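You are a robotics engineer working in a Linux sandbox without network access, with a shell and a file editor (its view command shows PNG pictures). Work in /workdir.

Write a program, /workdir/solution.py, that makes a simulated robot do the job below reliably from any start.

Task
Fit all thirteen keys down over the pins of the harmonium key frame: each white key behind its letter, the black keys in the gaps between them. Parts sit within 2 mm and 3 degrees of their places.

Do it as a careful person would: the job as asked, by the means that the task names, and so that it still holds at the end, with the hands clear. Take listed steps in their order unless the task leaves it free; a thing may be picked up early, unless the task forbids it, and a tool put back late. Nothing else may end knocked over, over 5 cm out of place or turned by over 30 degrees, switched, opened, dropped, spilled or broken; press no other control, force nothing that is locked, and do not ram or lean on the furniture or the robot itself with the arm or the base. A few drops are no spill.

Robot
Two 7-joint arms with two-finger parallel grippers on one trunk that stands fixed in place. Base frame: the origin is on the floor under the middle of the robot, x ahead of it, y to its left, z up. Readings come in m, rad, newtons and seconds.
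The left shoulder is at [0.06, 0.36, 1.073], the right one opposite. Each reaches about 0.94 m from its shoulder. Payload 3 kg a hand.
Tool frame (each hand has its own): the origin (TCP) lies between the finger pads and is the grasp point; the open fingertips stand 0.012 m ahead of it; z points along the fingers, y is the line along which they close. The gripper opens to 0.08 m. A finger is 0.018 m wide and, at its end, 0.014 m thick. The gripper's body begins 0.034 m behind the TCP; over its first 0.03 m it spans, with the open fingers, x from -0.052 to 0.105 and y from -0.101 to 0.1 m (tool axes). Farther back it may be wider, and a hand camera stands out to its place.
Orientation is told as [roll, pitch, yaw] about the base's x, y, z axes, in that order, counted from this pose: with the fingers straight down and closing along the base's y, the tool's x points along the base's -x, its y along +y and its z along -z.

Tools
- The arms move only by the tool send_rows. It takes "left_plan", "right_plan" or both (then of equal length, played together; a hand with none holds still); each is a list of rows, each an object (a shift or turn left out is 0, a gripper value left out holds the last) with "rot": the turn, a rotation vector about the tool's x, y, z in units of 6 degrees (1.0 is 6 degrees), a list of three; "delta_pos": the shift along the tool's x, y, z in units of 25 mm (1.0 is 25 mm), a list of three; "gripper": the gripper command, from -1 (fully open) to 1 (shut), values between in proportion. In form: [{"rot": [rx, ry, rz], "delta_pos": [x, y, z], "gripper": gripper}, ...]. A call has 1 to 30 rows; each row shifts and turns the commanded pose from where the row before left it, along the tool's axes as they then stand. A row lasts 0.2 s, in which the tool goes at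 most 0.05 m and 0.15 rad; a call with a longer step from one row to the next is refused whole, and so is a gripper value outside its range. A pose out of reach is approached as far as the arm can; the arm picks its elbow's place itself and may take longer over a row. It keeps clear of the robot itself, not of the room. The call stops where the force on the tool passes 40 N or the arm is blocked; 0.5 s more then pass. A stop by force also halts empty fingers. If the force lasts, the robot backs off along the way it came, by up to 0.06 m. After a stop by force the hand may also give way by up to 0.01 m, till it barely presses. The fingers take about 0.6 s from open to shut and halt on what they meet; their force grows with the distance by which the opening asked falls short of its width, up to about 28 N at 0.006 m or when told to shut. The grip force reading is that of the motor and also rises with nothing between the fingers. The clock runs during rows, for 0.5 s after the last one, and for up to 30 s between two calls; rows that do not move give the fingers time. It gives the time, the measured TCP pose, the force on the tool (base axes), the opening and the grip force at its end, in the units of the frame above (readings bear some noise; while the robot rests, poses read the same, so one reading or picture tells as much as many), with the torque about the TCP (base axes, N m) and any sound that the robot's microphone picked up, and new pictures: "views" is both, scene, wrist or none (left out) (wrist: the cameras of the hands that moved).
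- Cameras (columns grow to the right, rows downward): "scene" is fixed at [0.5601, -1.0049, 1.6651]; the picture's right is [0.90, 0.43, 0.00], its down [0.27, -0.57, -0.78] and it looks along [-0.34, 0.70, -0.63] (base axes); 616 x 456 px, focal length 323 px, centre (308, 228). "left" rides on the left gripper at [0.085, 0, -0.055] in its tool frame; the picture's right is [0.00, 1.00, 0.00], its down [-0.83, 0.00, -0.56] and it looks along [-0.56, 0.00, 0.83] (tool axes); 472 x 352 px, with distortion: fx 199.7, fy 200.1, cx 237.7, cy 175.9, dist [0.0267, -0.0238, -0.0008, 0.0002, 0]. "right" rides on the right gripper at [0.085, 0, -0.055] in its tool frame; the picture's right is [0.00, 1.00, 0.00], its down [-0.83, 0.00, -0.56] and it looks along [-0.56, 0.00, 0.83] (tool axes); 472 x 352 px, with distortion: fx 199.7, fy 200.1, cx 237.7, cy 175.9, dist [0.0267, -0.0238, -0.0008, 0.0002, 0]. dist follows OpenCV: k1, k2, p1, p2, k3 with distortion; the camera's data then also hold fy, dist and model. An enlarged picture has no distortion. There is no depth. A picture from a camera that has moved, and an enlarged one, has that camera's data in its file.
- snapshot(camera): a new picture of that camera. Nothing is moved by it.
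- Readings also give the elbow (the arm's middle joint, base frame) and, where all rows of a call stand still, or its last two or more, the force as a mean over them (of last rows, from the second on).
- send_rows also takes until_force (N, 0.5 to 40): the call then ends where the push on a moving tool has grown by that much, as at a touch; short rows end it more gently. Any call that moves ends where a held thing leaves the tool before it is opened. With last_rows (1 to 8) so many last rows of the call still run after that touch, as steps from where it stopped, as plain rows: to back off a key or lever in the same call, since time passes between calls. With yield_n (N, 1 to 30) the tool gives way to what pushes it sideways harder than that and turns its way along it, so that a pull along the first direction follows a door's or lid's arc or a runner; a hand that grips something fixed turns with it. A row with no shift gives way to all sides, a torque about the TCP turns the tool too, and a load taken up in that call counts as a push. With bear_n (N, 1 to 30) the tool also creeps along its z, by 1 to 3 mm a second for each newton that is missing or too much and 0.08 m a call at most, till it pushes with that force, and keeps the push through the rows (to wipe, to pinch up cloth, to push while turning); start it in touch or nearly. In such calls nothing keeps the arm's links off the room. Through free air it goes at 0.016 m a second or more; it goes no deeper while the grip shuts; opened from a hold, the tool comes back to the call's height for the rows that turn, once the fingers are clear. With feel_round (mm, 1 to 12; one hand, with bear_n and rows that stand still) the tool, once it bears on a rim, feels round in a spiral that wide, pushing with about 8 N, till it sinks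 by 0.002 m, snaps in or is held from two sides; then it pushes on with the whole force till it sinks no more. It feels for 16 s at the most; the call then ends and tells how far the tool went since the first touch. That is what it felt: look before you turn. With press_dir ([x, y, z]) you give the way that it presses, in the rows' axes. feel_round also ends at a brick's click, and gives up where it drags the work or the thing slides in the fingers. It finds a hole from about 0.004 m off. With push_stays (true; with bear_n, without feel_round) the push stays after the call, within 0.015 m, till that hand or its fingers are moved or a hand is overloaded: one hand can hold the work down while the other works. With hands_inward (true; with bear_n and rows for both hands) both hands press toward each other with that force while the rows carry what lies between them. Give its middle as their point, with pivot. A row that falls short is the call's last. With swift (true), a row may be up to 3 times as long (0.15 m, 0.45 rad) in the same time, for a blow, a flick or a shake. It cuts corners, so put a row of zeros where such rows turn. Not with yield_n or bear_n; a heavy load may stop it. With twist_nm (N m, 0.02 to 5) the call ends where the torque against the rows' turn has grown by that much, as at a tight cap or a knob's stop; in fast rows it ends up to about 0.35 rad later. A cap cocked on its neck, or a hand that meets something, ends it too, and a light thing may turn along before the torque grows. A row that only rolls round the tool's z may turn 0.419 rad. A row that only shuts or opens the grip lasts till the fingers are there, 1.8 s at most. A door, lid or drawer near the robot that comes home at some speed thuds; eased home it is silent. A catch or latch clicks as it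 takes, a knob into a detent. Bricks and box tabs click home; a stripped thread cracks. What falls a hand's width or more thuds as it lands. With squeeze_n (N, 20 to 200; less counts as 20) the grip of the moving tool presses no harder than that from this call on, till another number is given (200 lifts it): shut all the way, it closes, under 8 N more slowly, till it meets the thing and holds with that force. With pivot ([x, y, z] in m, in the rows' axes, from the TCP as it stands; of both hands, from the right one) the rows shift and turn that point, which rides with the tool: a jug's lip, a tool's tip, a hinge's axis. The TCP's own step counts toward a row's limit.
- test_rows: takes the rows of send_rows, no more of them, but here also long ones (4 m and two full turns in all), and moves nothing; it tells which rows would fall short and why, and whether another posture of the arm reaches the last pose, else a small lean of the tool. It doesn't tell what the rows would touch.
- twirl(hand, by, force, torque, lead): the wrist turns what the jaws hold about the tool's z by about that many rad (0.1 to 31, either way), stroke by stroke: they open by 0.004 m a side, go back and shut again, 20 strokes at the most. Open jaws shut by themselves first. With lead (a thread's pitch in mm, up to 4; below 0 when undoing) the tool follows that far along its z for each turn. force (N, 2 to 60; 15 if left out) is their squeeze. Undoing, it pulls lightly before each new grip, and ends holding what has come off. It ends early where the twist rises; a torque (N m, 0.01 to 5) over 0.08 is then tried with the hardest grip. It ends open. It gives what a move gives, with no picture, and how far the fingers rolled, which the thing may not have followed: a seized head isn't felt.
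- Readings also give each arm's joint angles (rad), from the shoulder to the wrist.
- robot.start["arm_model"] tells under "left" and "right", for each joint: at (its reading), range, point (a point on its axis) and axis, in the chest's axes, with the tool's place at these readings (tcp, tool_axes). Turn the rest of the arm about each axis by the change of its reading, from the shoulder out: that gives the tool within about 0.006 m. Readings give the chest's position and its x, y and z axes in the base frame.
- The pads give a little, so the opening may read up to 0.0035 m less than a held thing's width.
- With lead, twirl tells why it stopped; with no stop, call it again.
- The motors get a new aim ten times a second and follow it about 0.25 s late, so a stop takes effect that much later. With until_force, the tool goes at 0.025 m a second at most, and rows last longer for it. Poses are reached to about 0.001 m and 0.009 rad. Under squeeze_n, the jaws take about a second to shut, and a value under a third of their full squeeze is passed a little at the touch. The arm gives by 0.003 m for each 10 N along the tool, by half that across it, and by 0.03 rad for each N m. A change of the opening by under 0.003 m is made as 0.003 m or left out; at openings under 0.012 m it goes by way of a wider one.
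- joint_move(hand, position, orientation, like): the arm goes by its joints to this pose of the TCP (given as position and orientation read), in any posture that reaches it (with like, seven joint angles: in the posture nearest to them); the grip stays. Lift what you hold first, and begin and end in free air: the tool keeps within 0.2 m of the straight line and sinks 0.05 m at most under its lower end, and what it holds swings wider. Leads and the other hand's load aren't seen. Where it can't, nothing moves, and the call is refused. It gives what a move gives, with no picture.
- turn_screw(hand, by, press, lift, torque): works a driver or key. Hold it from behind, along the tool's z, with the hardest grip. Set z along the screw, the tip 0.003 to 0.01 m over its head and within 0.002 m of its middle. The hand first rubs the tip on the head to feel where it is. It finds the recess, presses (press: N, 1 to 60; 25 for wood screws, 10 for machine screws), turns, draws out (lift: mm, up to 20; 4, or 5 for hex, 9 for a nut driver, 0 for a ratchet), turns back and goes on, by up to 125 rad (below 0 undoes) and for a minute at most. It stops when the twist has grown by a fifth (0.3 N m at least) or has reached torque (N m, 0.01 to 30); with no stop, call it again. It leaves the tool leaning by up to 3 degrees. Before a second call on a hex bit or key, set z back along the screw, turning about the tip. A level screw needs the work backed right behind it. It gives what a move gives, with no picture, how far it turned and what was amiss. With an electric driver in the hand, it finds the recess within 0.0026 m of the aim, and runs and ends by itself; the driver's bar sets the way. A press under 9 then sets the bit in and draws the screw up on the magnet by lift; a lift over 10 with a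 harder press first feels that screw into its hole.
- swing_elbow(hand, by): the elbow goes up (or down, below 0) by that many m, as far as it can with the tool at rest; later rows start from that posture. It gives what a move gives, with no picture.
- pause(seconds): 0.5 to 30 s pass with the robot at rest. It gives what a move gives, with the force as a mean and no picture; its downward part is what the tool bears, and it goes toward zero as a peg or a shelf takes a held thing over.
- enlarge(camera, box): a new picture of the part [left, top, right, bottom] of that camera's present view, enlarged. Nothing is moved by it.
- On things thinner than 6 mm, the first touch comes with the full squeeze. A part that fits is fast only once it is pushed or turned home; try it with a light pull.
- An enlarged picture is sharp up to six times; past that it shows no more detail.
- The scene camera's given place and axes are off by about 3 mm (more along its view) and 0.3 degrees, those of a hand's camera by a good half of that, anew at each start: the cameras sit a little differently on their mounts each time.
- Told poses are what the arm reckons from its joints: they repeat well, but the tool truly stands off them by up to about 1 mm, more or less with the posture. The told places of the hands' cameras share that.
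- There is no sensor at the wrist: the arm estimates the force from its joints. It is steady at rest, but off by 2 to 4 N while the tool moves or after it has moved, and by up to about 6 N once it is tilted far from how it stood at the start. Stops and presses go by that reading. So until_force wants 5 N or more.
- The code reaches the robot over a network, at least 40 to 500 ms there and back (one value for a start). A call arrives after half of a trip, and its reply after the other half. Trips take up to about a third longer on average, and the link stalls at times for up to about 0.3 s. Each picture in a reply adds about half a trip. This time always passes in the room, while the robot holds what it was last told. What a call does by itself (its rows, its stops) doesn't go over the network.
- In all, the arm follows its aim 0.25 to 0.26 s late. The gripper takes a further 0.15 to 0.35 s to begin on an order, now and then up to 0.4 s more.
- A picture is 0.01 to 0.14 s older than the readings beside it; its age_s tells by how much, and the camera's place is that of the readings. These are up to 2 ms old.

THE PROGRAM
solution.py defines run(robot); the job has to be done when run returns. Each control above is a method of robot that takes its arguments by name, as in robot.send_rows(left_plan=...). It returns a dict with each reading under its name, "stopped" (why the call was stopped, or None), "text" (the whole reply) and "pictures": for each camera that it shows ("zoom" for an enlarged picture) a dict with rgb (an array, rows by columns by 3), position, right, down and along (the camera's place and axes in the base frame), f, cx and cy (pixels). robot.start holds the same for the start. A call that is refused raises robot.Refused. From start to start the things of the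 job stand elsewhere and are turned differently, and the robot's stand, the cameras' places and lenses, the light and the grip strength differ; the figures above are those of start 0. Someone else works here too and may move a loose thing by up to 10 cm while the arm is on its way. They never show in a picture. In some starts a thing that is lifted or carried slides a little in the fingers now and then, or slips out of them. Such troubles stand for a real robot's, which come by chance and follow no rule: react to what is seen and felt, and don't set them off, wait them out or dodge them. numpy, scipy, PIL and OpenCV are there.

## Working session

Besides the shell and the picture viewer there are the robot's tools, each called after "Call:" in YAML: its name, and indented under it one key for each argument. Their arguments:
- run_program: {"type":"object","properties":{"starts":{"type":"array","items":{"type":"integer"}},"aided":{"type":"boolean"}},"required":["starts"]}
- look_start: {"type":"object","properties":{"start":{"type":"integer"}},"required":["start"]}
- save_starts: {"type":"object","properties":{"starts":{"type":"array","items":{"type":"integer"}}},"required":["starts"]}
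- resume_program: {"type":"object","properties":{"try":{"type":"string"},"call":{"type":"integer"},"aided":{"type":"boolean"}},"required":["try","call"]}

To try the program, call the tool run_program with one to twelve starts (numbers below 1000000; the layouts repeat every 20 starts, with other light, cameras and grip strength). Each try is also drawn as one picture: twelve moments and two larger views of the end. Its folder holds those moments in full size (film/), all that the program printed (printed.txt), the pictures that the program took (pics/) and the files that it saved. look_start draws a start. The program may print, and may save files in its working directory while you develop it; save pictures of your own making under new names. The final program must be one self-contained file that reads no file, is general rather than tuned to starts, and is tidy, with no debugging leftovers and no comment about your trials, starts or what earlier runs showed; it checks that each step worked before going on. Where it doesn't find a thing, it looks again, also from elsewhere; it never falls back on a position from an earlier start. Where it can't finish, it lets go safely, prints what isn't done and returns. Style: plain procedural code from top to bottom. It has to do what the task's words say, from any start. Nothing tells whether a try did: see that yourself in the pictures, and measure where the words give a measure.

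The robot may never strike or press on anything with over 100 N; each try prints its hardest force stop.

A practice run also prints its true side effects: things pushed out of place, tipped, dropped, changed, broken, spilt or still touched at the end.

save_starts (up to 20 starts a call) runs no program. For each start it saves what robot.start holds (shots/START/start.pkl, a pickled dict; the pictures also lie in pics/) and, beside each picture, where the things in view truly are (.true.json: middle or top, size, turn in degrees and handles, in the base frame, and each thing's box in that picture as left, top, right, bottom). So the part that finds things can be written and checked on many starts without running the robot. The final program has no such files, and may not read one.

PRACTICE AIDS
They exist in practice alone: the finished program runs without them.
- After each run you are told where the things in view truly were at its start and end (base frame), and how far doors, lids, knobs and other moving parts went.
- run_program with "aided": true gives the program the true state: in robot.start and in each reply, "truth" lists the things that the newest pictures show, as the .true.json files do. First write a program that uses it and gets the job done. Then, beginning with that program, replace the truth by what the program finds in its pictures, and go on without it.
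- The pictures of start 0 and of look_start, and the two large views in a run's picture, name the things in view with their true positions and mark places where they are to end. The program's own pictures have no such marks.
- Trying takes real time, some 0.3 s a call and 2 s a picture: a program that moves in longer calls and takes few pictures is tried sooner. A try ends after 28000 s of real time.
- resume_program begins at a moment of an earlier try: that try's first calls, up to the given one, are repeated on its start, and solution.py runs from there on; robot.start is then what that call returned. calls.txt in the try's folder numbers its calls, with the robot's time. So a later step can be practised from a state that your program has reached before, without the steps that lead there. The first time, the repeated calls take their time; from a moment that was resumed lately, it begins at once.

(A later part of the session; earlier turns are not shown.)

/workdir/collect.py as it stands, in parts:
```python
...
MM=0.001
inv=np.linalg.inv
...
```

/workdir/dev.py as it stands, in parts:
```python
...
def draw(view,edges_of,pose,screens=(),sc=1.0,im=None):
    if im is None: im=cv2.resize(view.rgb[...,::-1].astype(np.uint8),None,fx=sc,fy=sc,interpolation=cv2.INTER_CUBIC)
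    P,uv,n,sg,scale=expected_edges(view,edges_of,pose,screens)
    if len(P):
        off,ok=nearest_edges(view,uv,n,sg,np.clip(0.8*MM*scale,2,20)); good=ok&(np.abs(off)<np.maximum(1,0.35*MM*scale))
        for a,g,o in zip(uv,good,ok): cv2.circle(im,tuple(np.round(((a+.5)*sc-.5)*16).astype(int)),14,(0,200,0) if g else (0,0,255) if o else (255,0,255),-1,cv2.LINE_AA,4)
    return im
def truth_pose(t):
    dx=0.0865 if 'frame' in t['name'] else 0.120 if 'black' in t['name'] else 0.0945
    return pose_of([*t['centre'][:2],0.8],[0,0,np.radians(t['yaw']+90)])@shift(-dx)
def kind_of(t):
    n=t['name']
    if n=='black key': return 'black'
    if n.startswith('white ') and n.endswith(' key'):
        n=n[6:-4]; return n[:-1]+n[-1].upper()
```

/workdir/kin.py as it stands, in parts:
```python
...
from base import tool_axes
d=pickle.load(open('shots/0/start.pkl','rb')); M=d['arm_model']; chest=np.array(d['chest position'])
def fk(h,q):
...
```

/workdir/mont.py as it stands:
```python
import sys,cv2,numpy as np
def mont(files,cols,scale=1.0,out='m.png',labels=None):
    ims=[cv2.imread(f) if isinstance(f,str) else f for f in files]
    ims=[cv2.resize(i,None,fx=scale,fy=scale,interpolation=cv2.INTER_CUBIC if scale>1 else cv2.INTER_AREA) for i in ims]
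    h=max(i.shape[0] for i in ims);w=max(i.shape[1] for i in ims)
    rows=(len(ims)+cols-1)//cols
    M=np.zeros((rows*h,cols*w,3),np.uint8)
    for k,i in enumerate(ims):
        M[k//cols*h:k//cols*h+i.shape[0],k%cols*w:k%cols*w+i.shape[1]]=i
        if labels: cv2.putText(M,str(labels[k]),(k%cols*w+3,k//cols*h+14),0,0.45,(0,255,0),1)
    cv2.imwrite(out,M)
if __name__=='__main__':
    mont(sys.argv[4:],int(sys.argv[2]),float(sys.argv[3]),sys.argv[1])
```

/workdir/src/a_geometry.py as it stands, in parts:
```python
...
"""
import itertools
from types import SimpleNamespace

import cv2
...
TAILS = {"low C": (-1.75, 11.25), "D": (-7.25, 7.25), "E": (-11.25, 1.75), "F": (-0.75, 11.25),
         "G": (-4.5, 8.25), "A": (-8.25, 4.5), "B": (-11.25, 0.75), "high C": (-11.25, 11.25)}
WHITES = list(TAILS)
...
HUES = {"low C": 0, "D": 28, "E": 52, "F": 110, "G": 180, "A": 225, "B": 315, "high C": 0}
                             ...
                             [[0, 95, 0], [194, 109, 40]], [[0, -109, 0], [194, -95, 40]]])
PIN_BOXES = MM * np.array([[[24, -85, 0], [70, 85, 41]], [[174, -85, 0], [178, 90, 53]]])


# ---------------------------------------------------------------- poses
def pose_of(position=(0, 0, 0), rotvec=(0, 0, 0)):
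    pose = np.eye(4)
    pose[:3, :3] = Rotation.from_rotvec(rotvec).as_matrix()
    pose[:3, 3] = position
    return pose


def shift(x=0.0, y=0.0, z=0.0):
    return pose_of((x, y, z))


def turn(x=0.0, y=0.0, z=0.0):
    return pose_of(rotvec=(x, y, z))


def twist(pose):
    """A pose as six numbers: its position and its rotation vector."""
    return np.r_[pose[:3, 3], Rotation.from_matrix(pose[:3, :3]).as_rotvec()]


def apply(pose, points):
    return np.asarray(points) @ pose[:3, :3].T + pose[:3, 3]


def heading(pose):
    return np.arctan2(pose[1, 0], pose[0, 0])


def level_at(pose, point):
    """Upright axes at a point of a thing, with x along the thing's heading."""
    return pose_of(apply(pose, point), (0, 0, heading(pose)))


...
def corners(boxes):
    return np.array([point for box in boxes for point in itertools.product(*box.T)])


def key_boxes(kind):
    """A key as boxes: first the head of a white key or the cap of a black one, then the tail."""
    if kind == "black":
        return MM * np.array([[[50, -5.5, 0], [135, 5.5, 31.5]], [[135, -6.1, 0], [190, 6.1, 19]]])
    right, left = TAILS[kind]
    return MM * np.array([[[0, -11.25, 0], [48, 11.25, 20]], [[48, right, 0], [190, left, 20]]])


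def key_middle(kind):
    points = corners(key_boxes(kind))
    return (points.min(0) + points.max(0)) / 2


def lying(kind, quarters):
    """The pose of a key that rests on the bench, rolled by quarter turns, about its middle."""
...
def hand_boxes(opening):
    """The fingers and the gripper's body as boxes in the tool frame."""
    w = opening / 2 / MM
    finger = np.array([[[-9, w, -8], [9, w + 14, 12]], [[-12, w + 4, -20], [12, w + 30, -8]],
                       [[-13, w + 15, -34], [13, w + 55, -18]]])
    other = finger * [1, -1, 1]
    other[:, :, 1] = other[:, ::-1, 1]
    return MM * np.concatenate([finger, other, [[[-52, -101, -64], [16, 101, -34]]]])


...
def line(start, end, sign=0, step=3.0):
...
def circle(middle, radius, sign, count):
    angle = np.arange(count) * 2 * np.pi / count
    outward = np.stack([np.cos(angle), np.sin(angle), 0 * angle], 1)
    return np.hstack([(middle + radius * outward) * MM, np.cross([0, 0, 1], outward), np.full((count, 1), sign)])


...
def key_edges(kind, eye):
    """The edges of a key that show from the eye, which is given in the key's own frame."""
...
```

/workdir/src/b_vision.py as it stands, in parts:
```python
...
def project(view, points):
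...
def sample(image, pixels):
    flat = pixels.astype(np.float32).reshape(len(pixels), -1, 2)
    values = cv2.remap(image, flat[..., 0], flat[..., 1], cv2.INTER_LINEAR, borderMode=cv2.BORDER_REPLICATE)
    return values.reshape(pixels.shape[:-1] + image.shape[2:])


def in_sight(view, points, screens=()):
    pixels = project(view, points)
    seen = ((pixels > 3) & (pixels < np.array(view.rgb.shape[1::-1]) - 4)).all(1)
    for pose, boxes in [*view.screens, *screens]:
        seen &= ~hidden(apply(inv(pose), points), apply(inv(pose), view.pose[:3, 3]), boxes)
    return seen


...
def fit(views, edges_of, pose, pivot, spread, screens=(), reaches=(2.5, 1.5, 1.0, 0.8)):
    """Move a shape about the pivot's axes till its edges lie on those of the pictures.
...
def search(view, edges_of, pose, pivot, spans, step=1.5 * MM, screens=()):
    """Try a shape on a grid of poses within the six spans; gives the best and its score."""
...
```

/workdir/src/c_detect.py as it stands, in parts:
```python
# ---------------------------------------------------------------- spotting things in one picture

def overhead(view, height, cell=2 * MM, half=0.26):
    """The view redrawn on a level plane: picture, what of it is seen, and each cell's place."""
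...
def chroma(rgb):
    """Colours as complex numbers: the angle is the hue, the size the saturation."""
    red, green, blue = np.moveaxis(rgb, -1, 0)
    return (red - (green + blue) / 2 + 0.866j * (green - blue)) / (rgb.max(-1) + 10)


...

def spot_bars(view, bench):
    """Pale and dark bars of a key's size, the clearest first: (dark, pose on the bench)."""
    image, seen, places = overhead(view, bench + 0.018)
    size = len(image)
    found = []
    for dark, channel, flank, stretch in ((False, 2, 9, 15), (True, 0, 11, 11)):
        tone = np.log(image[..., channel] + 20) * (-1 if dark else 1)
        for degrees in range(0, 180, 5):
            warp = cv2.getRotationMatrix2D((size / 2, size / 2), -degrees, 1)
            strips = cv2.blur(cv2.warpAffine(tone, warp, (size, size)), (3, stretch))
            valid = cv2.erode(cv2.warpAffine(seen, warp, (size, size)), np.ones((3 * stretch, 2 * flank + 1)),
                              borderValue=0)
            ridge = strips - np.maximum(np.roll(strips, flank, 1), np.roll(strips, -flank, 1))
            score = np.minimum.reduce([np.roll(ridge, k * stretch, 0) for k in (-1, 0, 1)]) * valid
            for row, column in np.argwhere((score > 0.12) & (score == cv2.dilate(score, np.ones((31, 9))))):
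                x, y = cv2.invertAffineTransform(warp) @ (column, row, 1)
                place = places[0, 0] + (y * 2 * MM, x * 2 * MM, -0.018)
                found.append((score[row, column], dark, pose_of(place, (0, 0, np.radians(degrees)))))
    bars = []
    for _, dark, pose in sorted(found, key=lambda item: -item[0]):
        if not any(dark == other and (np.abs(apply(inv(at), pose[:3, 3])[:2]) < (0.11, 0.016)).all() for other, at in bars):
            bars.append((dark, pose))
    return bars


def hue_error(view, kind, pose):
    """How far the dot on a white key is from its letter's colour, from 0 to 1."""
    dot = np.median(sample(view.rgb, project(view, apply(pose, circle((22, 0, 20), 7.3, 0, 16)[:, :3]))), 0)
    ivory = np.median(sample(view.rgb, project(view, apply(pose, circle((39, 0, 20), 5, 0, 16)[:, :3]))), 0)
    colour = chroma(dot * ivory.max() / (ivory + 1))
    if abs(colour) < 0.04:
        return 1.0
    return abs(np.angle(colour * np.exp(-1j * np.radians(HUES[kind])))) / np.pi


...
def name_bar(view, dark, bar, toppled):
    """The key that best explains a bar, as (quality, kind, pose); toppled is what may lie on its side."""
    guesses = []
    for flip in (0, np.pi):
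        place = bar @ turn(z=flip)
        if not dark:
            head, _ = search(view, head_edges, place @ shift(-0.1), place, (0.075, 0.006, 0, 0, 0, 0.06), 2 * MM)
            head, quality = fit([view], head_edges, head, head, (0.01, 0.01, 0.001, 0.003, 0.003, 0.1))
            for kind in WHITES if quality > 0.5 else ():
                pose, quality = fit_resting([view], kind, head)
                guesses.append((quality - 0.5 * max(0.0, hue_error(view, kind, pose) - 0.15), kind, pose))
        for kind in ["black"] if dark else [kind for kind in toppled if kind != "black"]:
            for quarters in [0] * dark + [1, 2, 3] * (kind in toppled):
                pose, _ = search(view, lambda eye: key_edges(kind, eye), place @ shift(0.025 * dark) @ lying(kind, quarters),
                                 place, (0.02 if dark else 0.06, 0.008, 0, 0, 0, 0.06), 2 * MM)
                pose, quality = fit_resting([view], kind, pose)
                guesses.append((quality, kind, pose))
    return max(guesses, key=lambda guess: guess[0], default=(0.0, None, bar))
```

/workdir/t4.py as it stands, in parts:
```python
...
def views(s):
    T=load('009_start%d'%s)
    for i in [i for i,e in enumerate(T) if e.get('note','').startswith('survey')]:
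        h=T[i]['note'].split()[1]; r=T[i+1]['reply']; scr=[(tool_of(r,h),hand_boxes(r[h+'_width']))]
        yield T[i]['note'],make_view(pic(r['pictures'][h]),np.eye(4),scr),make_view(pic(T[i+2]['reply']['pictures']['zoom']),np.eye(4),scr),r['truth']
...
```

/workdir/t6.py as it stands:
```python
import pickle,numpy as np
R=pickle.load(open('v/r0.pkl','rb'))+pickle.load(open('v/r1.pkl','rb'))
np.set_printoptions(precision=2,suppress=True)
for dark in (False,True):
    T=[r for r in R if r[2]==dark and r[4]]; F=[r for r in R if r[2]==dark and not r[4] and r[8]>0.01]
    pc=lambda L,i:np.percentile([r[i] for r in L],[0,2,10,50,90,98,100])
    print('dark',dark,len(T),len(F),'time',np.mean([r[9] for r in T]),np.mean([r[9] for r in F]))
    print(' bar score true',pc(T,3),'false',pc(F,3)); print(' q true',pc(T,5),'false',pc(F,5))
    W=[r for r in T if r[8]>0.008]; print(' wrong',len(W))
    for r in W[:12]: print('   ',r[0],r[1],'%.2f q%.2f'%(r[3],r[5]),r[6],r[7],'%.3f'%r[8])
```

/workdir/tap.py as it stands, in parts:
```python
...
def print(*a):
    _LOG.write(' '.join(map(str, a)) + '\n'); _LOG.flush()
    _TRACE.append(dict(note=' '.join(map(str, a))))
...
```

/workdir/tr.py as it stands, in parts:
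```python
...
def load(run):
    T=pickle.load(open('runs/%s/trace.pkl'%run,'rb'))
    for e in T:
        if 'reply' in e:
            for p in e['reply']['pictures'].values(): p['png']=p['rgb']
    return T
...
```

View /workdir/v/a.png

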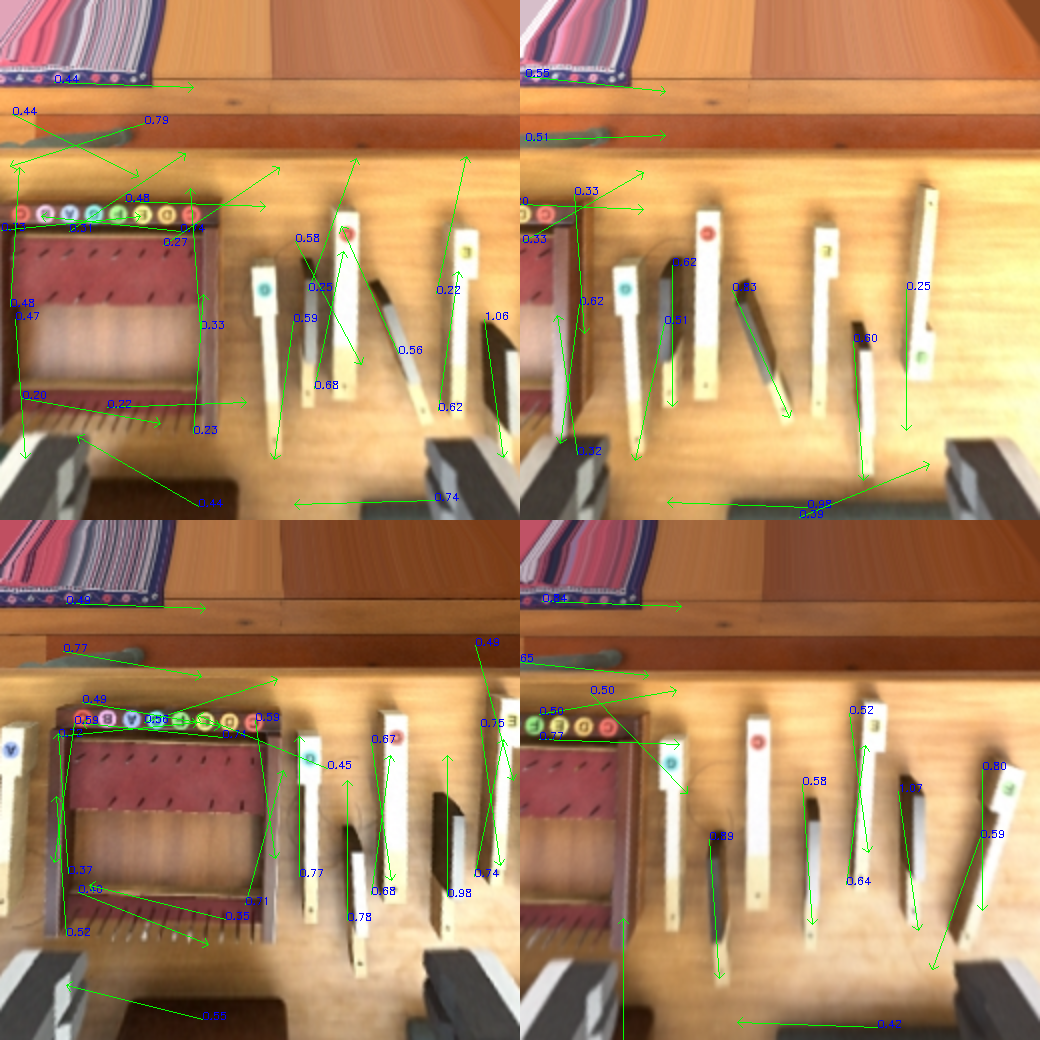

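```bash
cd /workdir && cat > t7.py <<'EOF'
from t4 import *
import pickle
def spot2(view,bench,mode=0):
    image, seen, places = overhead(view, bench + 0.02)
    size=len(image)
    R,G,B=np.moveaxis(image,-1,0)
    tone=[-np.log(np.maximum(R-B,0)+40),(B-R)/100,-np.log(np.maximum((R+G)/2-B,0)+40),-np.log(np.maximum(R-B,0)+15)/1.5][mode]
    found=[]
    for degrees in range(0,180,4):
        warp = cv2.getRotationMatrix2D((size / 2, size / 2), -degrees, 1)
        valid = cv2.erode(cv2.warpAffine(seen, warp, (size, size)), np.ones((45, 13)), borderValue=0)
        strips = cv2.blur(cv2.warpAffine(tone, warp, tone.shape), (5, 12))
        lowest = cv2.erode(strips, np.ones((1, 7)))
        ridge = strips - np.maximum(np.roll(lowest, 8, 1), np.roll(lowest, -8, 1))
        parts=np.array([np.roll(ridge,12*k,0) for k in (-1.5,-.5,.5,1.5)])
        score=(parts.min(0)+parts.mean(0))/2*valid
        for row, column in np.argwhere((score > 0.1) & (score == cv2.dilate(score, np.ones((31, 9))))):
            x, y = cv2.invertAffineTransform(warp) @ (column, row, 1)
            place = places[0, 0] + (y * 2 * MM, x * 2 * MM, -0.02)
            found.append((score[row, column], pose_of(place, (0, 0, np.radians(degrees)))))
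    bars=[]
    for sc,pose in sorted(found,key=lambda i:-i[0]):
        if not any((np.abs(apply(inv(at),pose[:3,3]))[:2] < (0.11, 0.018)).all() for _, at in bars): bars.append((sc,pose))
    return bars
if __name__=='__main__':
 for mode in map(int,sys.argv[1:]):
  R=[];ims=[]
  for s in range(100,110):
    for note,v,z,tr in views(s):
        t0=time.time(); B=spot2(v,0.8,mode); t=time.time()-t0
        B=[b for b in B if abs(b[1][1,3]-v.pose[1,3])<0.14]
        keys=[(kind_of(t),truth_pose(t)) for t in tr if kind_of(t)]
        for k,K in keys:
            K=K@shift(*key_middle(k)[:1],key_boxes(k)[1,:,1].mean())
            if abs(K[1,3]-v.pose[1,3])>0.11: continue
            c=[(i,sc,twist(inv(K)@P)) for i,(sc,P) in enumerate(B) if abs(twist(inv(K)@P)[1])<0.014 and abs(twist(inv(K)@P)[0])<0.07]
            if not c: print(' missed',s,note,k,K[:2,3]); continue
            i,sc,e=c[0]; a=(e[5]+np.pi/2)%np.pi-np.pi/2; R.append((k=='black',i,sc,e[0]*1000,e[1]*1000,np.degrees(a),len(B),t))
            if abs(a)>0.13: print(' angle',s,note,k,K[:2,3],a)
  R=np.array(R); print('mode',mode,len(R))
  for b in (0,1): print(np.percentile(R[R[:,0]==b,1:],[0,5,50,95,100],axis=0))
EOF
python3 t7.py 0 1 & python3 t7.py 2 3 > v/o2.txt; wait; cat v/o2.txt
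```

```text
 angle 103 survey right 0.16 A [ 0.67 -0.11] -0.48869219055841207
 missed 103 survey right 0.0 A [ 0.67 -0.11]
 angle 104 survey left 0.16 high C [0.7  0.24] -0.3490658503988655
 angle 106 survey right 0.32 low C [ 0.61 -0.29] 0.2268928027592627
 angle 106 survey right 0.16 A [ 0.64 -0.2 ] 0.15707963267948966
 angle 107 survey right 0.32 low C [ 0.61 -0.23] 0.17453292519943298
 angle 109 survey left 0.16 high C [0.72 0.17] -0.13962634015954656
 angle 109 survey right 0.32 B [ 0.59 -0.42] -0.13962634015954656
mode 0 187
[[  0.     0.11 -63.02 -10.23 -28.     2.     0.1 ]
 [  0.     0.27 -57.97  -7.91  -7.     6.     0.1 ]
 [  1.     0.76 -44.71  -0.75   0.    10.     0.12]
 [  5.     1.13  -8.93   4.11   6.15  16.     0.17]
 [  8.     1.34  20.12   7.38  13.    18.     0.29]]
[[  0.     0.35 -28.27  -6.8   -4.     5.     0.1 ]
 [  0.     0.41 -26.83  -5.04  -2.     6.     0.1 ]
 [  2.     0.64 -21.5   -0.55   0.    10.     0.11]
 [  4.     0.88  -9.42   3.62   2.    16.     0.15]
 [  6.     1.     0.76   4.17   3.    18.     0.18]]
 angle 101 survey right 0.32 low C [ 0.61 -0.24] 0.13962634015954634
 missed 102 survey right 0.0 high C [0.72 0.09]
 angle 103 survey right 0.16 black [ 0.68 -0.14] 0.20943951023931962
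 angle 103 survey right 0.16 A [ 0.67 -0.11] -0.48869219055841207
 angle 103 survey right 0.0 A [ 0.67 -0.11] -0.5585053606381853
 missed 104 survey left 0.16 high C [0.7  0.24]
 angle 106 survey right 0.32 low C [ 0.61 -0.29] 0.2268928027592627
 angle 106 survey right 0.16 A [ 0.64 -0.2 ] 0.5061454830783556
 angle 107 survey left 0.16 high C [0.63 0.26] 0.13962634015954634
 angle 107 survey right 0.32 low C [ 0.61 -0.23] 0.17453292519943298
 angle 109 survey left 0.16 high C [0.72 0.17] -0.13962634015954656
 angle 109 survey right 0.32 B [ 0.59 -0.42] -0.20943951023931895
mode 1 186
[[  0.     0.12 -69.95 -10.37 -32.     2.     0.1 ]
 [  0.     0.24 -62.36  -7.91  -7.     5.     0.1 ]
 [  1.     0.6  -49.12  -0.89   0.    11.     0.12]
 [  4.     0.97  -5.32   4.06   7.    15.     0.17]
 [  8.     1.15  26.44  12.78  29.    18.     0.23]]
[[  0.     0.1  -30.53  -6.8   -7.     5.     0.1 ]
 [  0.4    0.25 -28.14  -5.04  -3.     6.     0.1 ]
 [  2.     0.49 -21.5   -0.55   0.    10.     0.12]
 [  6.     0.75   3.99   3.39   2.6   15.     0.18]
 [ 13.     0.9   22.93   4.81  12.    18.     0.23]]
 angle 103 survey right 0.16 A [ 0.67 -0.11] -0.48869219055841207
 missed 103 survey right 0.0 A [ 0.67 -0.11]
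 angle 104 survey left 0.16 G [0.71 0.16] -0.13962634015954656
 missed 104 survey left 0.16 high C [0.7  0.24]
 missed 106 survey left 0.16 high C [0.63 0.2 ]
 angle 106 survey right 0.32 low C [ 0.61 -0.29] 0.15707963267948966
 angle 106 survey right 0.32 B [ 0.64 -0.36] -0.13962634015954656
 missed 106 survey right 0.16 A [ 0.64 -0.2 ]
 angle 107 survey right 0.32 low C [ 0.61 -0.23] 0.17453292519943298
 angle 108 survey left 0.32 F [0.7  0.43] 0.1570796326794892
 angle 109 survey left 0.16 high C [0.72 0.17] -0.13962634015954656
 angle 109 survey right 0.32 B [ 0.59 -0.42] -0.13962634015954656
mode 2 184
[[  0.     0.15 -69.95 -10.72 -28.     1.     0.1 ]
 [  0.     0.22 -61.08  -8.14  -7.     5.     0.1 ]
 [  1.     0.63 -43.39  -0.76   0.     8.     0.11]
 [  4.     0.96  -9.31   3.72   6.3   13.     0.19]
 [  6.     1.16   0.65   4.71  10.    16.     0.27]]
[[  0.     0.28 -28.53  -6.97  -7.     2.     0.1 ]
 [  0.     0.32 -26.83  -5.48  -2.6    5.     0.1 ]
 [  2.     0.54 -21.88  -0.57   0.     8.     0.11]
 [  4.6    0.77 -11.7    3.66   2.    13.     0.18]
 [  6.     0.89   2.76   4.17   7.    16.     0.27]]
 missed 103 survey right 0.0 A [ 0.67 -0.11]
 angle 104 survey left 0.16 high C [0.7  0.24] -0.13962634015954656
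 angle 106 survey left 0.16 high C [0.63 0.2 ] 0.17453292519943298
 angle 106 survey right 0.32 low C [ 0.61 -0.29] 0.2268928027592627
 angle 106 survey right 0.16 A [ 0.64 -0.2 ] 0.15707963267948966
 angle 109 survey left 0.16 high C [0.72 0.17] -0.13962634015954656
 angle 109 survey right 0.32 B [ 0.59 -0.42] -0.13962634015954656
mode 3 187
[[  0.     0.12 -65.9  -10.11  -8.     2.     0.1 ]
 [  0.     0.27 -57.06  -6.68  -5.3    6.     0.1 ]
 [  1.     0.81 -37.27  -0.77   0.    11.     0.12]
 [  5.     1.21  -9.56   3.7    5.15  19.     0.17]
 [  9.     1.41  -5.1    5.4   13.    20.     0.29]]
[[  0.     0.38 -28.27  -6.87  -2.     5.     0.1 ]
 [  0.     0.45 -26.31  -5.36  -2.     6.     0.1 ]
 [  2.     0.7  -21.47  -0.32   0.    10.     0.12]
 [  4.     0.92 -10.28   3.64   2.    17.8    0.16]
 [  6.     0.99  21.17   5.49   3.    20.     0.29]]
```

```bash
cd /workdir && python3 - <<'EOF'
s=open('src/c_detect.py').read()
a=s.index('def spot_bars'); b=s.index('def hue_error')
s=s[:a]+'''def spot_bars(view, bench, dark):
    """Bars of a key's size, the clearest first, as poses on the bench.

    White keys are paler than the wood.  Black ones may mirror a light, but stay greyer than it.
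    """
    image, seen, places = overhead(view, bench + 0.02)
    red, _, blue = np.moveaxis(image, -1, 0)
    tone = -np.log(np.maximum(red - blue, 0) + 15) / 1.5 if dark else np.log(blue + 20)
    found = []
    for degrees in range(0, 180, 4):
        warp = cv2.getRotationMatrix2D(np.array(tone.shape) / 2, -degrees, 1)
        strips = cv2.blur(cv2.warpAffine(tone, warp, tone.shape), (5, 12))
        flanks = cv2.erode(strips, np.ones((1, 7)))
        ridge = strips - np.maximum(np.roll(flanks, 8, 1), np.roll(flanks, -8, 1))
        parts = np.array([np.roll(ridge, cells, 0) for cells in (-18, -6, 6, 18)])
        valid = cv2.erode(cv2.warpAffine(seen, warp, tone.shape), np.ones((45, 13)), borderValue=0)
        score = (parts.min(0) + parts.mean(0)) / 2 * valid
        for row, column in np.argwhere((score > 0.2) & (score == cv2.dilate(score, np.ones((31, 9))))):
            y, x = cv2.invertAffineTransform(warp) @ (column, row, 1) * 2 * MM
            found.append((score[row, column], pose_of(places[0, 0] + (x, y, -0.02), (0, 0, np.radians(degrees)))))
    bars = []
    for _, bar in sorted(found, key=lambda item: -item[0]):
        if not any((np.abs(apply(inv(other), bar[:3, 3])[:2]) < (0.11, 0.018)).all() for other in bars):
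            bars.append(bar)
    return bars


'''+s[b:]
s=s.replace("place @ shift(0.025 * dark) @ lying(kind, quarters),\n                                 place, (0.02 if dark else 0.06, 0.008, 0, 0, 0, 0.06), 2 * MM)","place @ shift(0.015 * dark) @ lying(kind, quarters),\n                                 place, (0.04 if dark else 0.06, 0.008, 0, 0, 0, 0.06), 2 * MM)")
open('src/c_detect.py','w').write(s)
EOF
cat > t5.py <<'EOF'
from t4 import *
import pickle
R=[]
for s in map(int,sys.argv[3:]):
    for note,v,z,tr in views(s):
      if sys.argv[2]=='z': v=z
      keys=[(kind_of(t),truth_pose(t)) for t in tr if kind_of(t)]
      hit=set()
      for dark in (False,True):
        for sc,P in enumerate(spot_bars(v,0.8,dark)):
            if abs(P[1,3]-v.pose[1,3])>0.15: continue
            m=[(k,K) for k,K in keys if (k=='black')==dark and abs(apply(inv(K),P[:3,3])[1])<0.014 and 20<apply(inv(K),P[:3,3])[0]*1000<170 and abs(np.sin(heading(K)-heading(P)))<0.2]
            t0=time.time(); q,k,K=name_bar(v,dark,P,[]); t=time.time()-t0
            e=np.inf
            for kk,KK in keys:
                if kk==k and abs(heading(inv(KK)@K))<0.05: e=min(e,norm(twist(inv(KK)@K)[:2]))
            R.append((s,note,dark,sc,bool(m),q,k,m[0][0] if m else None,e,t,K))
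            if m: hit.add(id(m[0][1]))
      for k,K in keys:
            c=apply(K,key_middle(k))
            if abs(c[1]-v.pose[1,3])<0.11 and id(K) not in hit: print('missed bar',s,note,k,c)
pickle.dump(R,open('v/r%s.pkl'%sys.argv[1],'wb'))
EOF
export OMP_NUM_THREADS=1 OPENBLAS_NUM_THREADS=1; time (python3 t5.py 0 p 100 101 102 103 104 & python3 t5.py 1 p 105 106 107 108 109; wait); python3 t6.py
```

```text
dark False 156 334 time 0.1903371138450427 0.09879771178354047
 bar score true [0. 0. 0. 2. 3. 4. 7.] false [ 1.  2.  3.  6. 10. 12. 14.]
 q true [0.   0.39 0.84 0.93 1.   1.   1.  ] false [-0.13 -0.03  0.    0.    0.48  0.63  0.73]
 wrong 4
    101 survey right 0.32 3.00 q0.42 D D inf
    101 survey right 0.16 2.00 q0.00 None B inf
    105 survey right 0.48 2.00 q0.39 E B 0.657
    108 survey right 0.48 1.00 q0.39 E B inf
dark True 101 344 time 0.10025046839572416 0.09611557042875955
 bar score true [0. 0. 0. 3. 6. 7. 9.] false [ 0.  0.  0.  4.  9. 11. 12.]
 q true [0.75 0.79 0.86 0.98 1.   1.   1.  ] false [0.31 0.35 0.42 0.56 0.74 0.85 0.94]
 wrong 0
real	1m3.635s
user	1m59.030s
sys	0m0.623s
```

```bash
cd /workdir && cat > t8.py <<'EOF'
from t4 import *
import pickle
R=pickle.load(open('v/r0.pkl','rb'))+pickle.load(open('v/r1.pkl','rb'))
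sel=sorted([r for r in R if r[2] and r[8]>0.01],key=lambda r:-r[5])[:8]+[r for r in R if not r[2] and r[4] and r[8]>0.008]
ims=[];lab=[]
for r in sel:
    for note,v,z,tr in views(r[0]):
        if note==r[1]:
            im=draw(v,lambda e:key_edges(r[6] or 'B',e),r[10],sc=3)
            c=(project(v,apply(r[10],[[.1,0,.02]]))[0]*3).astype(int); im=cv2.copyMakeBorder(im,250,250,200,200,0)
            ims.append(im[c[1]:c[1]+500,c[0]:c[0]+400]); lab.append('%d %s %s q%.2f'%(r[0],r[1][7:],r[6],r[5]))
mont(ims,4,0.8,'v/a.png',lab)
EOF
python3 t8.py
```

```text
(no output)
```

View /workdir/v/a.png

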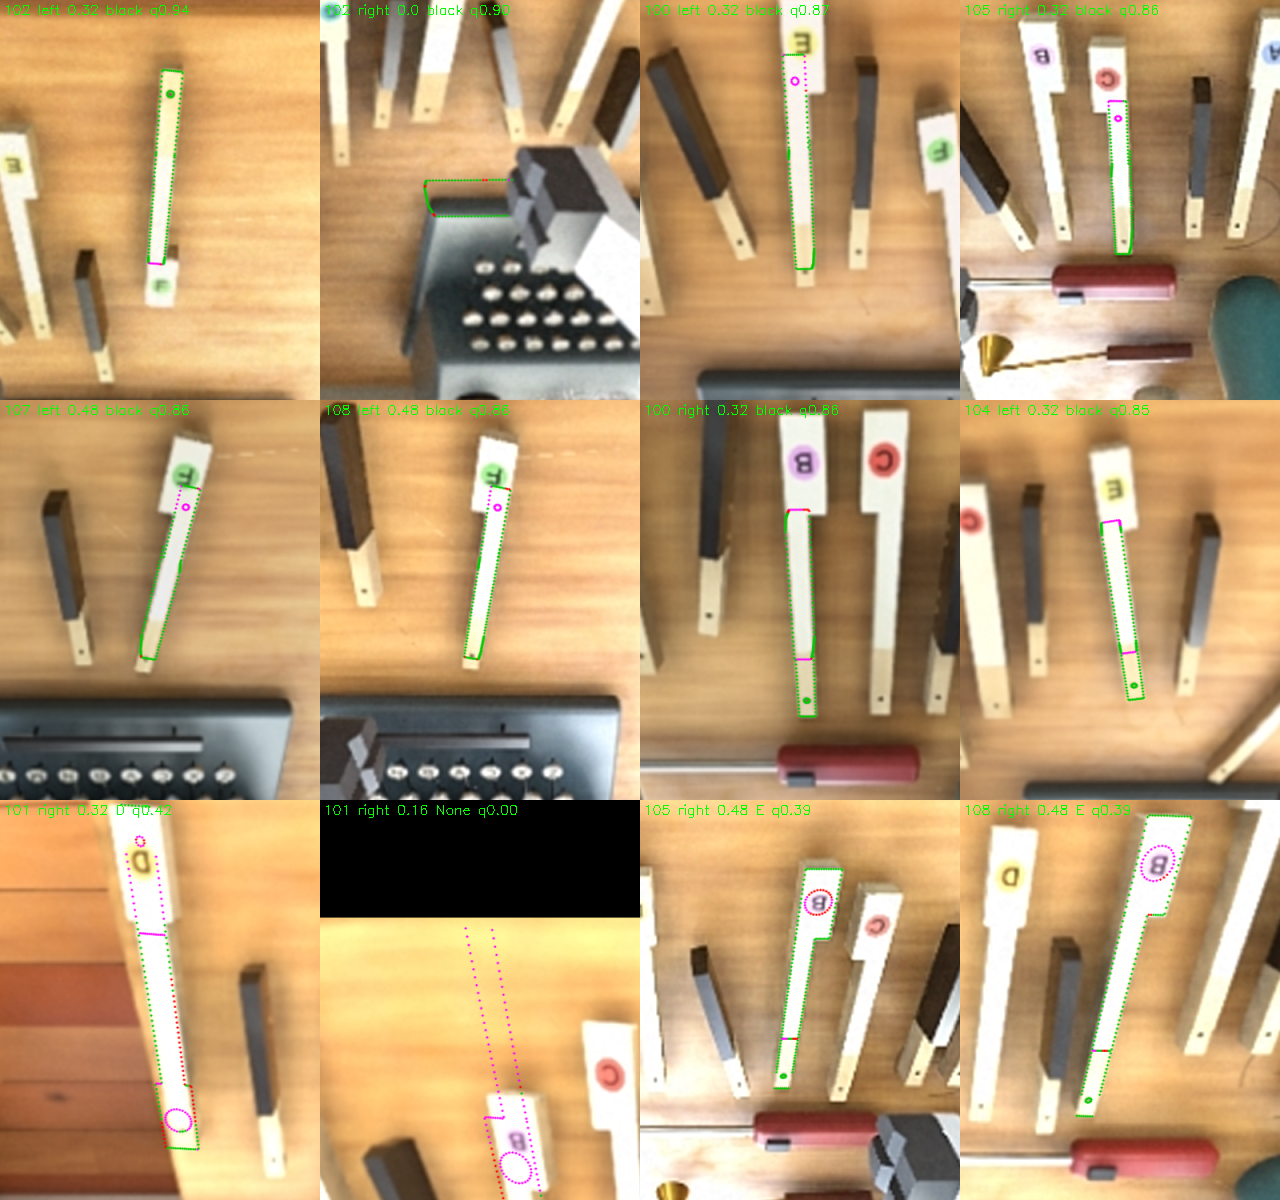

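```bash
cd /workdir && cat stats.py | head -30; cat > t9.py <<'EOF'
from dev import *
import json,glob
for s in range(20):
    tr={}
    for f in glob.glob('shots/%d/**/*.true.json'%s,recursive=True):
        d=json.load(open(f)); d=d if isinstance(d,list) else d.get('things',d)
        for t in d:
            if 'centre' in t: tr[(t['name'],round(t['centre'][1],2))]=t
    tr=list(tr.values())
    F=[t for t in tr if 'key frame' in t['name']][0]; c=np.array(F['centre'])
    K=[(kind_of(t),truth_pose(t)) for t in tr if kind_of(t)]
    P=np.vstack([apply(p,corners(key_boxes(k))) for k,p in K])
    oth=[(t['name'][:10],round(t['centre'][0]-c[0],2),round(t['centre'][1]-c[1],2)) for t in tr if not kind_of(t) and 'frame' not in t['name'] and 'trigger' not in t['name']]
    print(s,len(K),c[:2],F['yaw']+90,'x',P[:,0].min().round(3),P[:,0].max().round(3),'rel',(P.min(0)-c)[:2],(P.max(0)-c)[:2],oth)
EOF
python3 t9.py
```

```text
import json,pickle,numpy as np
for s in range(20):
    T={}
    for c in ['scene','left','right']:
        for t in json.load(open(f'shots/{s}/pics/000_{c}.true.json'))['things']:
            T[(t['name'],tuple(t['centre']))]=t
    d=pickle.load(open(f'shots/{s}/start.pkl','rb'))
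    print('==',s,d['left_position'],d['right_position'],d['left_orientation'],d['right_orientation'],d['chest position'],d['pictures']['scene']['position'], d['pictures']['left']['f'],d['pictures']['left']['rgb'].shape,d['pictures']['right']['f'], d['pictures']['left'].get('model'))
    for t in sorted(T.values(),key=lambda t:t['centre'][1]):
        print('   ',t['name'],t['centre'],t.get('yaw'),t.get('size') if 'key' not in t['name'] or 'frame' in t['name'] else '')
0 13 [ 0.6  -0.04] -2.0 x 0.496 0.79 rel [-0.1  -0.42] [0.19 0.48] [('long gas l', np.float64(0.18), np.float64(-0.34))]
1 13 [0.6  0.01] 4.0 x 0.502 0.799 rel [-0.1  -0.44] [0.2  0.45] [('music box ', np.float64(0.26), np.float64(0.04)), ('walnut mus', np.float64(0.27), np.float64(0.04))]
2 13 [ 0.72 -0.15] 0.0 x 0.598 0.888 rel [-0.12 -0.42] [0.17 0.47] []
3 13 [0.69 0.05] 3.0 x 0.548 0.852 rel [-0.14 -0.41] [0.17 0.47] [('long gas l', np.float64(0.14), np.float64(-0.34))]
4 13 [0.66 0.01] 2.0 x 0.559 0.87 rel [-0.1  -0.43] [0.22 0.51] [('music box ', np.float64(0.26), np.float64(0.04))]
5 13 [ 0.71 -0.09] -2.0 x 0.593 0.873 rel [-0.11 -0.44] [0.17 0.5 ] []
6 13 [ 0.64 -0.05] 0.0 x 0.513 0.753 rel [-0.12 -0.42] [0.12 0.46] [('long gas l', np.float64(0.14), np.float64(-0.33))]
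7 13 [ 0.63 -0.01] 3.0 x 0.513 0.793 rel [-0.11 -0.44] [0.17 0.51] [('music box ', np.float64(0.24), np.float64(0.05)), ('walnut mus', np.float64(0.24), np.float64(0.05))]
8 13 [ 0.64 -0.06] 183.0 x 0.486 0.793 rel [-0.15 -0.4 ] [0.15 0.51] [('long gas l', np.float64(0.14), np.float64(-0.32))]
9 13 [ 0.62 -0.1 ] -7.0 x 0.49 0.811 rel [-0.13 -0.4 ] [0.19 0.51] [('music box ', np.float64(0.24), np.float64(0.05)), ('walnut mus', np.float64(0.25), np.float64(0.05))]
10 13 [0.68 0.05] 2.0 x 0.548 0.871 rel [-0.13 -0.41] [0.19 0.52] [('music box ', np.float64(0.23), np.float64(0.05)), ('walnut mus', np.float64(0.24), np.float64(0.05))]
11 13 [ 0.68 -0.1 ] 2.0 x 0.542 0.834 rel [-0.13 -0.46] [0.16 0.51] [('long gas l', np.float64(0.15), np.float64(-0.33))]
12 13 [ 0.72 -0.05] 0.0 x 0.59 0.915 rel [-0.13 -0.42] [0.2  0.46] [('music box ', np.float64(0.25), np.float64(0.05)), ('walnut mus', np.float64(0.25), np.float64(0.05))]
13 13 [ 0.64 -0.05] 5.0 x 0.49 0.812 rel [-0.15 -0.43] [0.17 0.49] [('music box ', np.float64(0.23), np.float64(0.04))]
14 13 [ 0.69 -0.01] 0.0 x 0.549 0.842 rel [-0.14 -0.42] [0.15 0.49] [('music box ', np.float64(0.23), np.float64(0.05))]
15 13 [0.61 0.05] 0.0 x 0.5 0.791 rel [-0.11 -0.43] [0.18 0.44] [('long gas l', np.float64(0.17), np.float64(-0.34))]
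16 13 [ 0.62 -0.01] 2.0 x 0.492 0.801 rel [-0.12 -0.41] [0.19 0.48] [('long gas l', np.float64(0.16), np.float64(-0.33))]
17 13 [ 0.61 -0.05] 2.0 x 0.49 0.798 rel [-0.12 -0.42] [0.19 0.55] [('music box ', np.float64(0.26), np.float64(0.04))]
18 13 [ 0.63 -0.1 ] -1.0 x 0.493 0.786 rel [-0.14 -0.42] [0.15 0.52] [('music box ', np.float64(0.23), np.float64(0.05))]
19 13 [ 0.68 -0.15] -4.0 x 0.542 0.836 rel [-0.14 -0.41] [0.16 0.45] [('long gas l', np.float64(0.15), np.float64(-0.33))]
```

```bash
cd /workdir && cat t2.py; cat > t9.py <<'EOF'
from t4 import *
T=load('009_start100')
print(T[0]['reply']['arm_model']['left'].keys()); print([(j['at'],j['range']) for j in T[0]['reply']['arm_model']['left']['joints']] if 'joints' in T[0]['reply']['arm_model']['left'] else T[0]['reply']['arm_model']['left'])
print([k for k in T[0]['reply']])
ims=[]
for note,v,z,tr in views(100):
    if note in('survey right 0.48',):
        tool=v.screens[0][0]
        for x in (0.009,0.013):
            Y,Z=np.meshgrid(np.arange(-110,-20,0.15)*MM,np.arange(-45,20,0.15)*MM)
            im=sample(v.rgb,project(v,apply(tool,np.stack([0*Y+x,Y,Z],-1))))[...,::-1].astype(np.uint8).copy()
            for y in range(-110,-20,10): cv2.line(im,(int((y+110)/.15),0),(int((y+110)/.15),999),(0,255,0)); cv2.putText(im,str(-y-40),(int((y+110)/.15),12),0,.4,(0,255,0))
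            for y in range(-40,20,10): cv2.line(im,(0,int((y+45)/.15)),(999,int((y+45)/.15)),(0,255,0)); cv2.putText(im,str(y),(0,int((y+45)/.15)),0,.4,(0,255,0))
            ims.append(im)
mont(ims,2,1,'v/a.png')
EOF
python3 t9.py
```

```text
from dev import *
def pad_edges(w,a,z0,zt,b,xf):
    E=[]
    for s in (-1,1):
        E+=[line((xf,s*(w+a),z0),(xf,s*(w+a),zt-1),s*SG,0.8),line((xf,s*w,z0),(xf,s*(w+a),z0),s*SG,0.6),line((xf,s*(w+1),zt),(xf,s*(w+12),zt),0,1.5),line((xf-1,s*(w+b),z0),(xf-17,s*(w+b+.6),z0),0,1.5)]
    return np.vstack(E)
SG=1
nominal=np.eye(4); nominal[:3,:3]=[[0,-.8271,-.5621],[1,0,0],[0,-.5621,.8271]]; nominal[:3,3]=[.085,0,-.055]
D=[]
for s in range(100,110):
    T=load('009_start%d'%s)
    for i in [i for i,e in enumerate(T) if e.get('note','').startswith('pads')]:
        h=T[i]['note'].split()[1]; r=T[i-2]['reply']
        told=camera_pose(r['pictures'][h])
        D.append((s,h,r[h+'_width'],told@inv(nominal),[make_view(pic(T[i+j]['reply']['pictures']['zoom']),np.eye(4),[]) for j in (1,2,3)]))
def go(par,show=False):
  ims=[];R=[];Q=[]
  for s,h,w,tool,vs in D:
        E=lambda eye:pad_edges(w/2/MM,*par)
        P,q=search(vs[2],E,tool,tool,[.005,.005,.005,0,0,0],0.0007)
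        P,q2=fit(vs[:2],E,P,P,[.005]*3+[.0001]*3,reaches=(1.5,1,.7,.5))
        P3,q3=fit(vs[2:],E,P,P,[.005]*3+[.0001]*3,reaches=(1,.7,.5))
        d=twist(inv(tool)@P)*1000; R.append(d[:3]); Q.append(q2)
        if show:
            L=open('runs/009_start%d/log.txt'%s).read().split('approach ')[1:]
            tb=[[float(a) for a in l.split('table [')[1].split(']')[0].split()][:3] for l in L if l.split()[1]==h and 'table' in l and '#' not in l.split()[0] and 'NOT' not in l]
            ih=[[float(a) for a in l.split('it 0 dH [')[1].split(']')[0].split()][:3] for l in L if l.split()[1]==h and 'it 0' in l and '#' not in l.split()[0]]
            print(s,h,d[:3],round(q2,2),twist(inv(tool)@P3)[:3]*1000,'table',np.median(tb,0)*[-1,1,-1] if tb else '','hand',np.median(ih,0)*[-1,1,-1] if ih else '')
        if s in(101,104): ims+=[draw(v,E,P) for v in vs[:2]]
  print(par,np.mean(R,0),np.median(R,0),np.std(R,0),np.mean(Q)); mont(ims[:4],4,1,'v/a.png')
SG=-1; go((8,-6.8,7.6,6.7,9),True)
dict_keys(['at', 'range', 'point', 'axis', 'slides', 'tcp', 'tool_axes'])
{'at': [0.24836, 0.22532, 0.09634, 1.72421, -0.02321, 1.19433, 0.35099], 'range': [[-2.86234, 2.86234], [-1.72788, 1.72788], [-2.86234, 2.86234], [0.10472, 3.03687], [-2.86234, 2.86234], [-0.57596, 3.12414], [-3.64774, 2.07694]], 'point': [[0.06, 0.36, 0.0], [0.06, 0.36, 0.0], [0.1284, 0.3427, 0.308], [0.2041, 0.3153, 0.2897], [0.5685, 0.184, 0.2247], [0.5685, 0.184, 0.2247], [0.651, 0.1538, 0.1176]], 'axis': [[0.0, 0.0, -1.0], [0.2457, 0.9693, 0.0], [-0.2166, 0.0549, -0.9747], [0.3356, 0.9418, -0.0215], [-0.8729, 0.3194, 0.3688], [0.3437, 0.9391, 0.0], [0.0012, -0.0004, 1.0]], 'slides': [False, False, False, False, False, False, False], 'tcp': [0.6509, 0.1538, 0.0176], 'tool_axes': [[-1.0, -0.0002, 0.0012], [-0.0002, 1.0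, 0.0004], [-0.0012, 0.0004, -1.0]]}
['stopped', 'text', 'time', 'left_position', 'left_orientation', 'left_ft_force', 'left_ft_torque', 'left_width', 'left_grip_force', 'left_joint angles', 'left_elbow', 'right_position', 'right_orientation', 'right_ft_force', 'right_ft_torque', 'right_width', 'right_grip_force', 'right_joint angles', 'right_elbow', 'chest position', 'chest axes', 'truth', 'arm_model', 'pictures']
```

View /workdir/v/a.png

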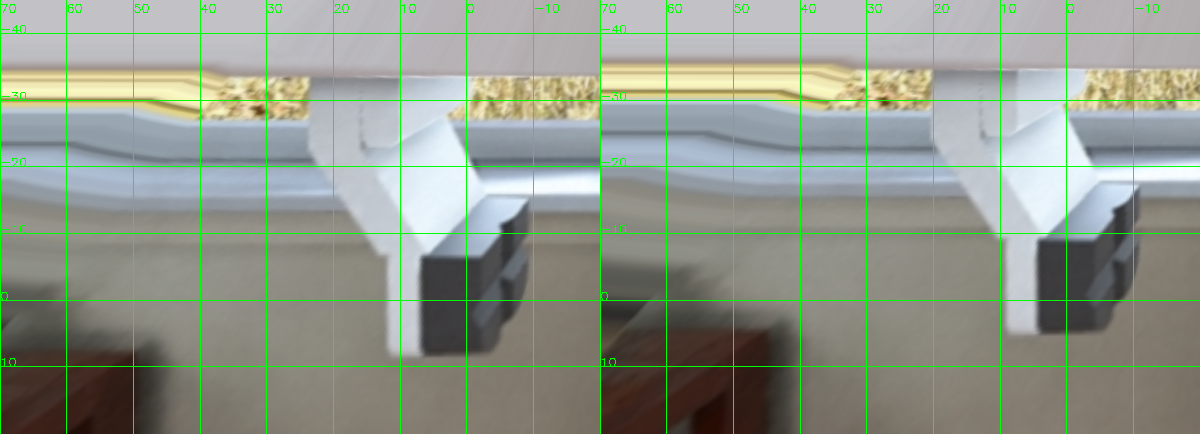

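```bash
cd /workdir && python3 - <<'EOF'
s=open('src/a_geometry.py').read()
a=s.index("    finger = np.array([[[-9, w, -8]"); b=s.index("    other = finger * [1, -1, 1]")
s=s[:a]+"""    finger = np.array([[[-10, w, -7], [10, w + 14, TIP / MM]], [[-11, w, -15], [11, w + 20, -7]],
                       [[-13, w, -34], [13, w + 26, -15]]])
"""+s[b:]
s=s.replace("PIN_BOXES = MM * np.array([[[24, -85, 0], [70, 85, 41]], [[174, -85, 0], [178, 90, 53]]])\n","PIN_BOXES = MM * np.array([[[24, -85, 0], [70, 85, 41]], [[174, -85, 0], [178, 90, 53]]])\nTIP = 12 * MM\n")
s=s.replace("import itertools\n","import itertools\nfrom functools import partial\n")
s=s.replace('''def key_middle(kind):''','''def kind_for(slot):
    return slot if slot in TAILS else "black"


def key_middle(kind):''')
open('src/a_geometry.py','w').write(s+"\n")

s=open('src/b_vision.py').read()
s=s[:s.index('# ---------------------------------------------------------------- spotting')] if 'spotting' in s else s
open('src/b_vision.py','w').write(s)

s=open('src/c_detect.py').read()
a=s.index('def hue_error')
s=s[:a]+'''def colours_at(view, pose, points):
    return sample(view.rgb, project(view, apply(pose, points)))


def hue_error(view, name, pose, middle):
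    """How far the dot at a place is from its letter's colour, from 0 to 1."""
    disc = np.vstack([circle(middle, radius, 0, 16)[:, :3] for radius in (3, 5, 7)])
    colour = chroma(colours_at(view, pose, disc)).mean()
    return abs(np.angle(colour * np.exp(-1j * np.radians(HUES[name])))) / np.pi


def colour_doubt(view, kind, pose):
    """How badly a key's colours disagree with the picture; it is taken off the share of matching edges."""
    if kind != "black":
        return 0.0 if pose[2, 2] < 0.7 else max(0.0, hue_error(view, kind, pose, (22, 0, 20)) - 0.2)
    cap = colours_at(view, pose, MM * np.array(list(itertools.product(range(56, 135, 6), (-3, 3), (3, 12, 21, 30)))))
    tail = colours_at(view, pose, line((165, 0, 15), (186, 0, 15))[:, :3])
    return 0.0 if np.percentile(cap.max(1), 5) < 0.55 * np.median(tail.max(1)) else 0.5


def fit_resting(view, kind, pose, screens=(), slack=1.0):
    """Fit a key that lies somewhere; slack is how far its height may be off, in mm."""
    pose, quality = fit([view], partial(key_edges, kind), pose, level_at(pose, key_middle(kind)),
                        (0.01, 0.01, slack * MM, 0.003, slack * 0.003, 0.05), screens)
    seen = in_sight(view, apply(pose, line((key_boxes(kind)[0, 0, 0] / MM, 0, 19), (190, 0, 19))[:, :3])).mean()
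    return pose, quality * min(1.0, seen / 0.8) - colour_doubt(view, kind, pose)


def name_bar(view, dark, bar, toppled):
    """The key that best explains a bar, as (quality, kind, pose); toppled is what may lie on its side."""
    guesses = []
    for flip in (0, np.pi):
        place = bar @ turn(z=flip)
        if not dark:
            head, _ = search(view, head_edges, place @ shift(-0.1), place, (0.075, 0.006, 0, 0, 0, 0.06), 2 * MM)
            head, quality = fit([view], head_edges, head, head, (0.01, 0.01, 0.001, 0.003, 0.003, 0.1))
            guesses += [(kind, *fit_resting(view, kind, head)) for kind in WHITES if quality > 0.4]
        for kind in ["black"] if dark else [kind for kind in toppled if kind != "black"]:
            for quarters in [0] * dark + [1, 2, 3] * (kind in toppled):
                pose, _ = search(view, partial(key_edges, kind), place @ shift(0.015 * dark) @ lying(kind, quarters),
                                 place, (0.04 if dark else 0.06, 0.008, 0, 0, 0, 0.06), 2 * MM)
                guesses.append((kind, *fit_resting(view, kind, pose)))
    return max(guesses, key=lambda guess: guess[2], default=(None, bar, 0.0))


'''
s=s.replace("as (quality, kind, pose)","as (kind, pose, quality)")
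open('src/c_detect.py','w').write(s)
EOF
head -5 src/c_detect.py; tail -5 src/b_vision.py; sed -i 's/q,k,K=name_bar/k,K,q=name_bar/' t5.py
export OMP_NUM_THREADS=1 OPENBLAS_NUM_THREADS=1; time (python3 t5.py 0 p 100 101 102 103 104 & python3 t5.py 1 p 105 106 107 108 109; wait); python3 t6.py
```

```text
# ---------------------------------------------------------------- spotting things in one picture

def overhead(view, height, cell=2 * MM, half=0.26):
    """The view redrawn on a level plane: picture, what of it is seen, and each cell's place."""
    middle = view.pose[:2, 3] + 0.28 * view.pose[:2, 2]
        if score.max() > best[1]:
            best = shift(*shifts[score.argmax()]) @ turned, score.max()
    return best


dark False 156 334 time 0.23486704092759353 0.17538548301080029
 bar score true [0. 0. 0. 2. 3. 4. 7.] false [ 1.  2.  3.  6. 10. 12. 14.]
 q true [0.54 0.76 0.84 0.93 1.   1.   1.  ] false [0.   0.   0.   0.39 0.58 0.65 0.72]
 wrong 0
dark True 101 344 time 0.10267892922505294 0.10345792562462562
 bar score true [0. 0. 0. 3. 6. 7. 9.] false [ 0.    0.    0.    4.    9.   10.14 12.  ]
 q true [0.75 0.79 0.86 0.98 1.   1.   1.  ] false [-0.17 -0.12 -0.03  0.22  0.61  0.68  0.78]
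 wrong 0
real	1m21.796s
user	2m18.842s
sys	0m1.013s
```

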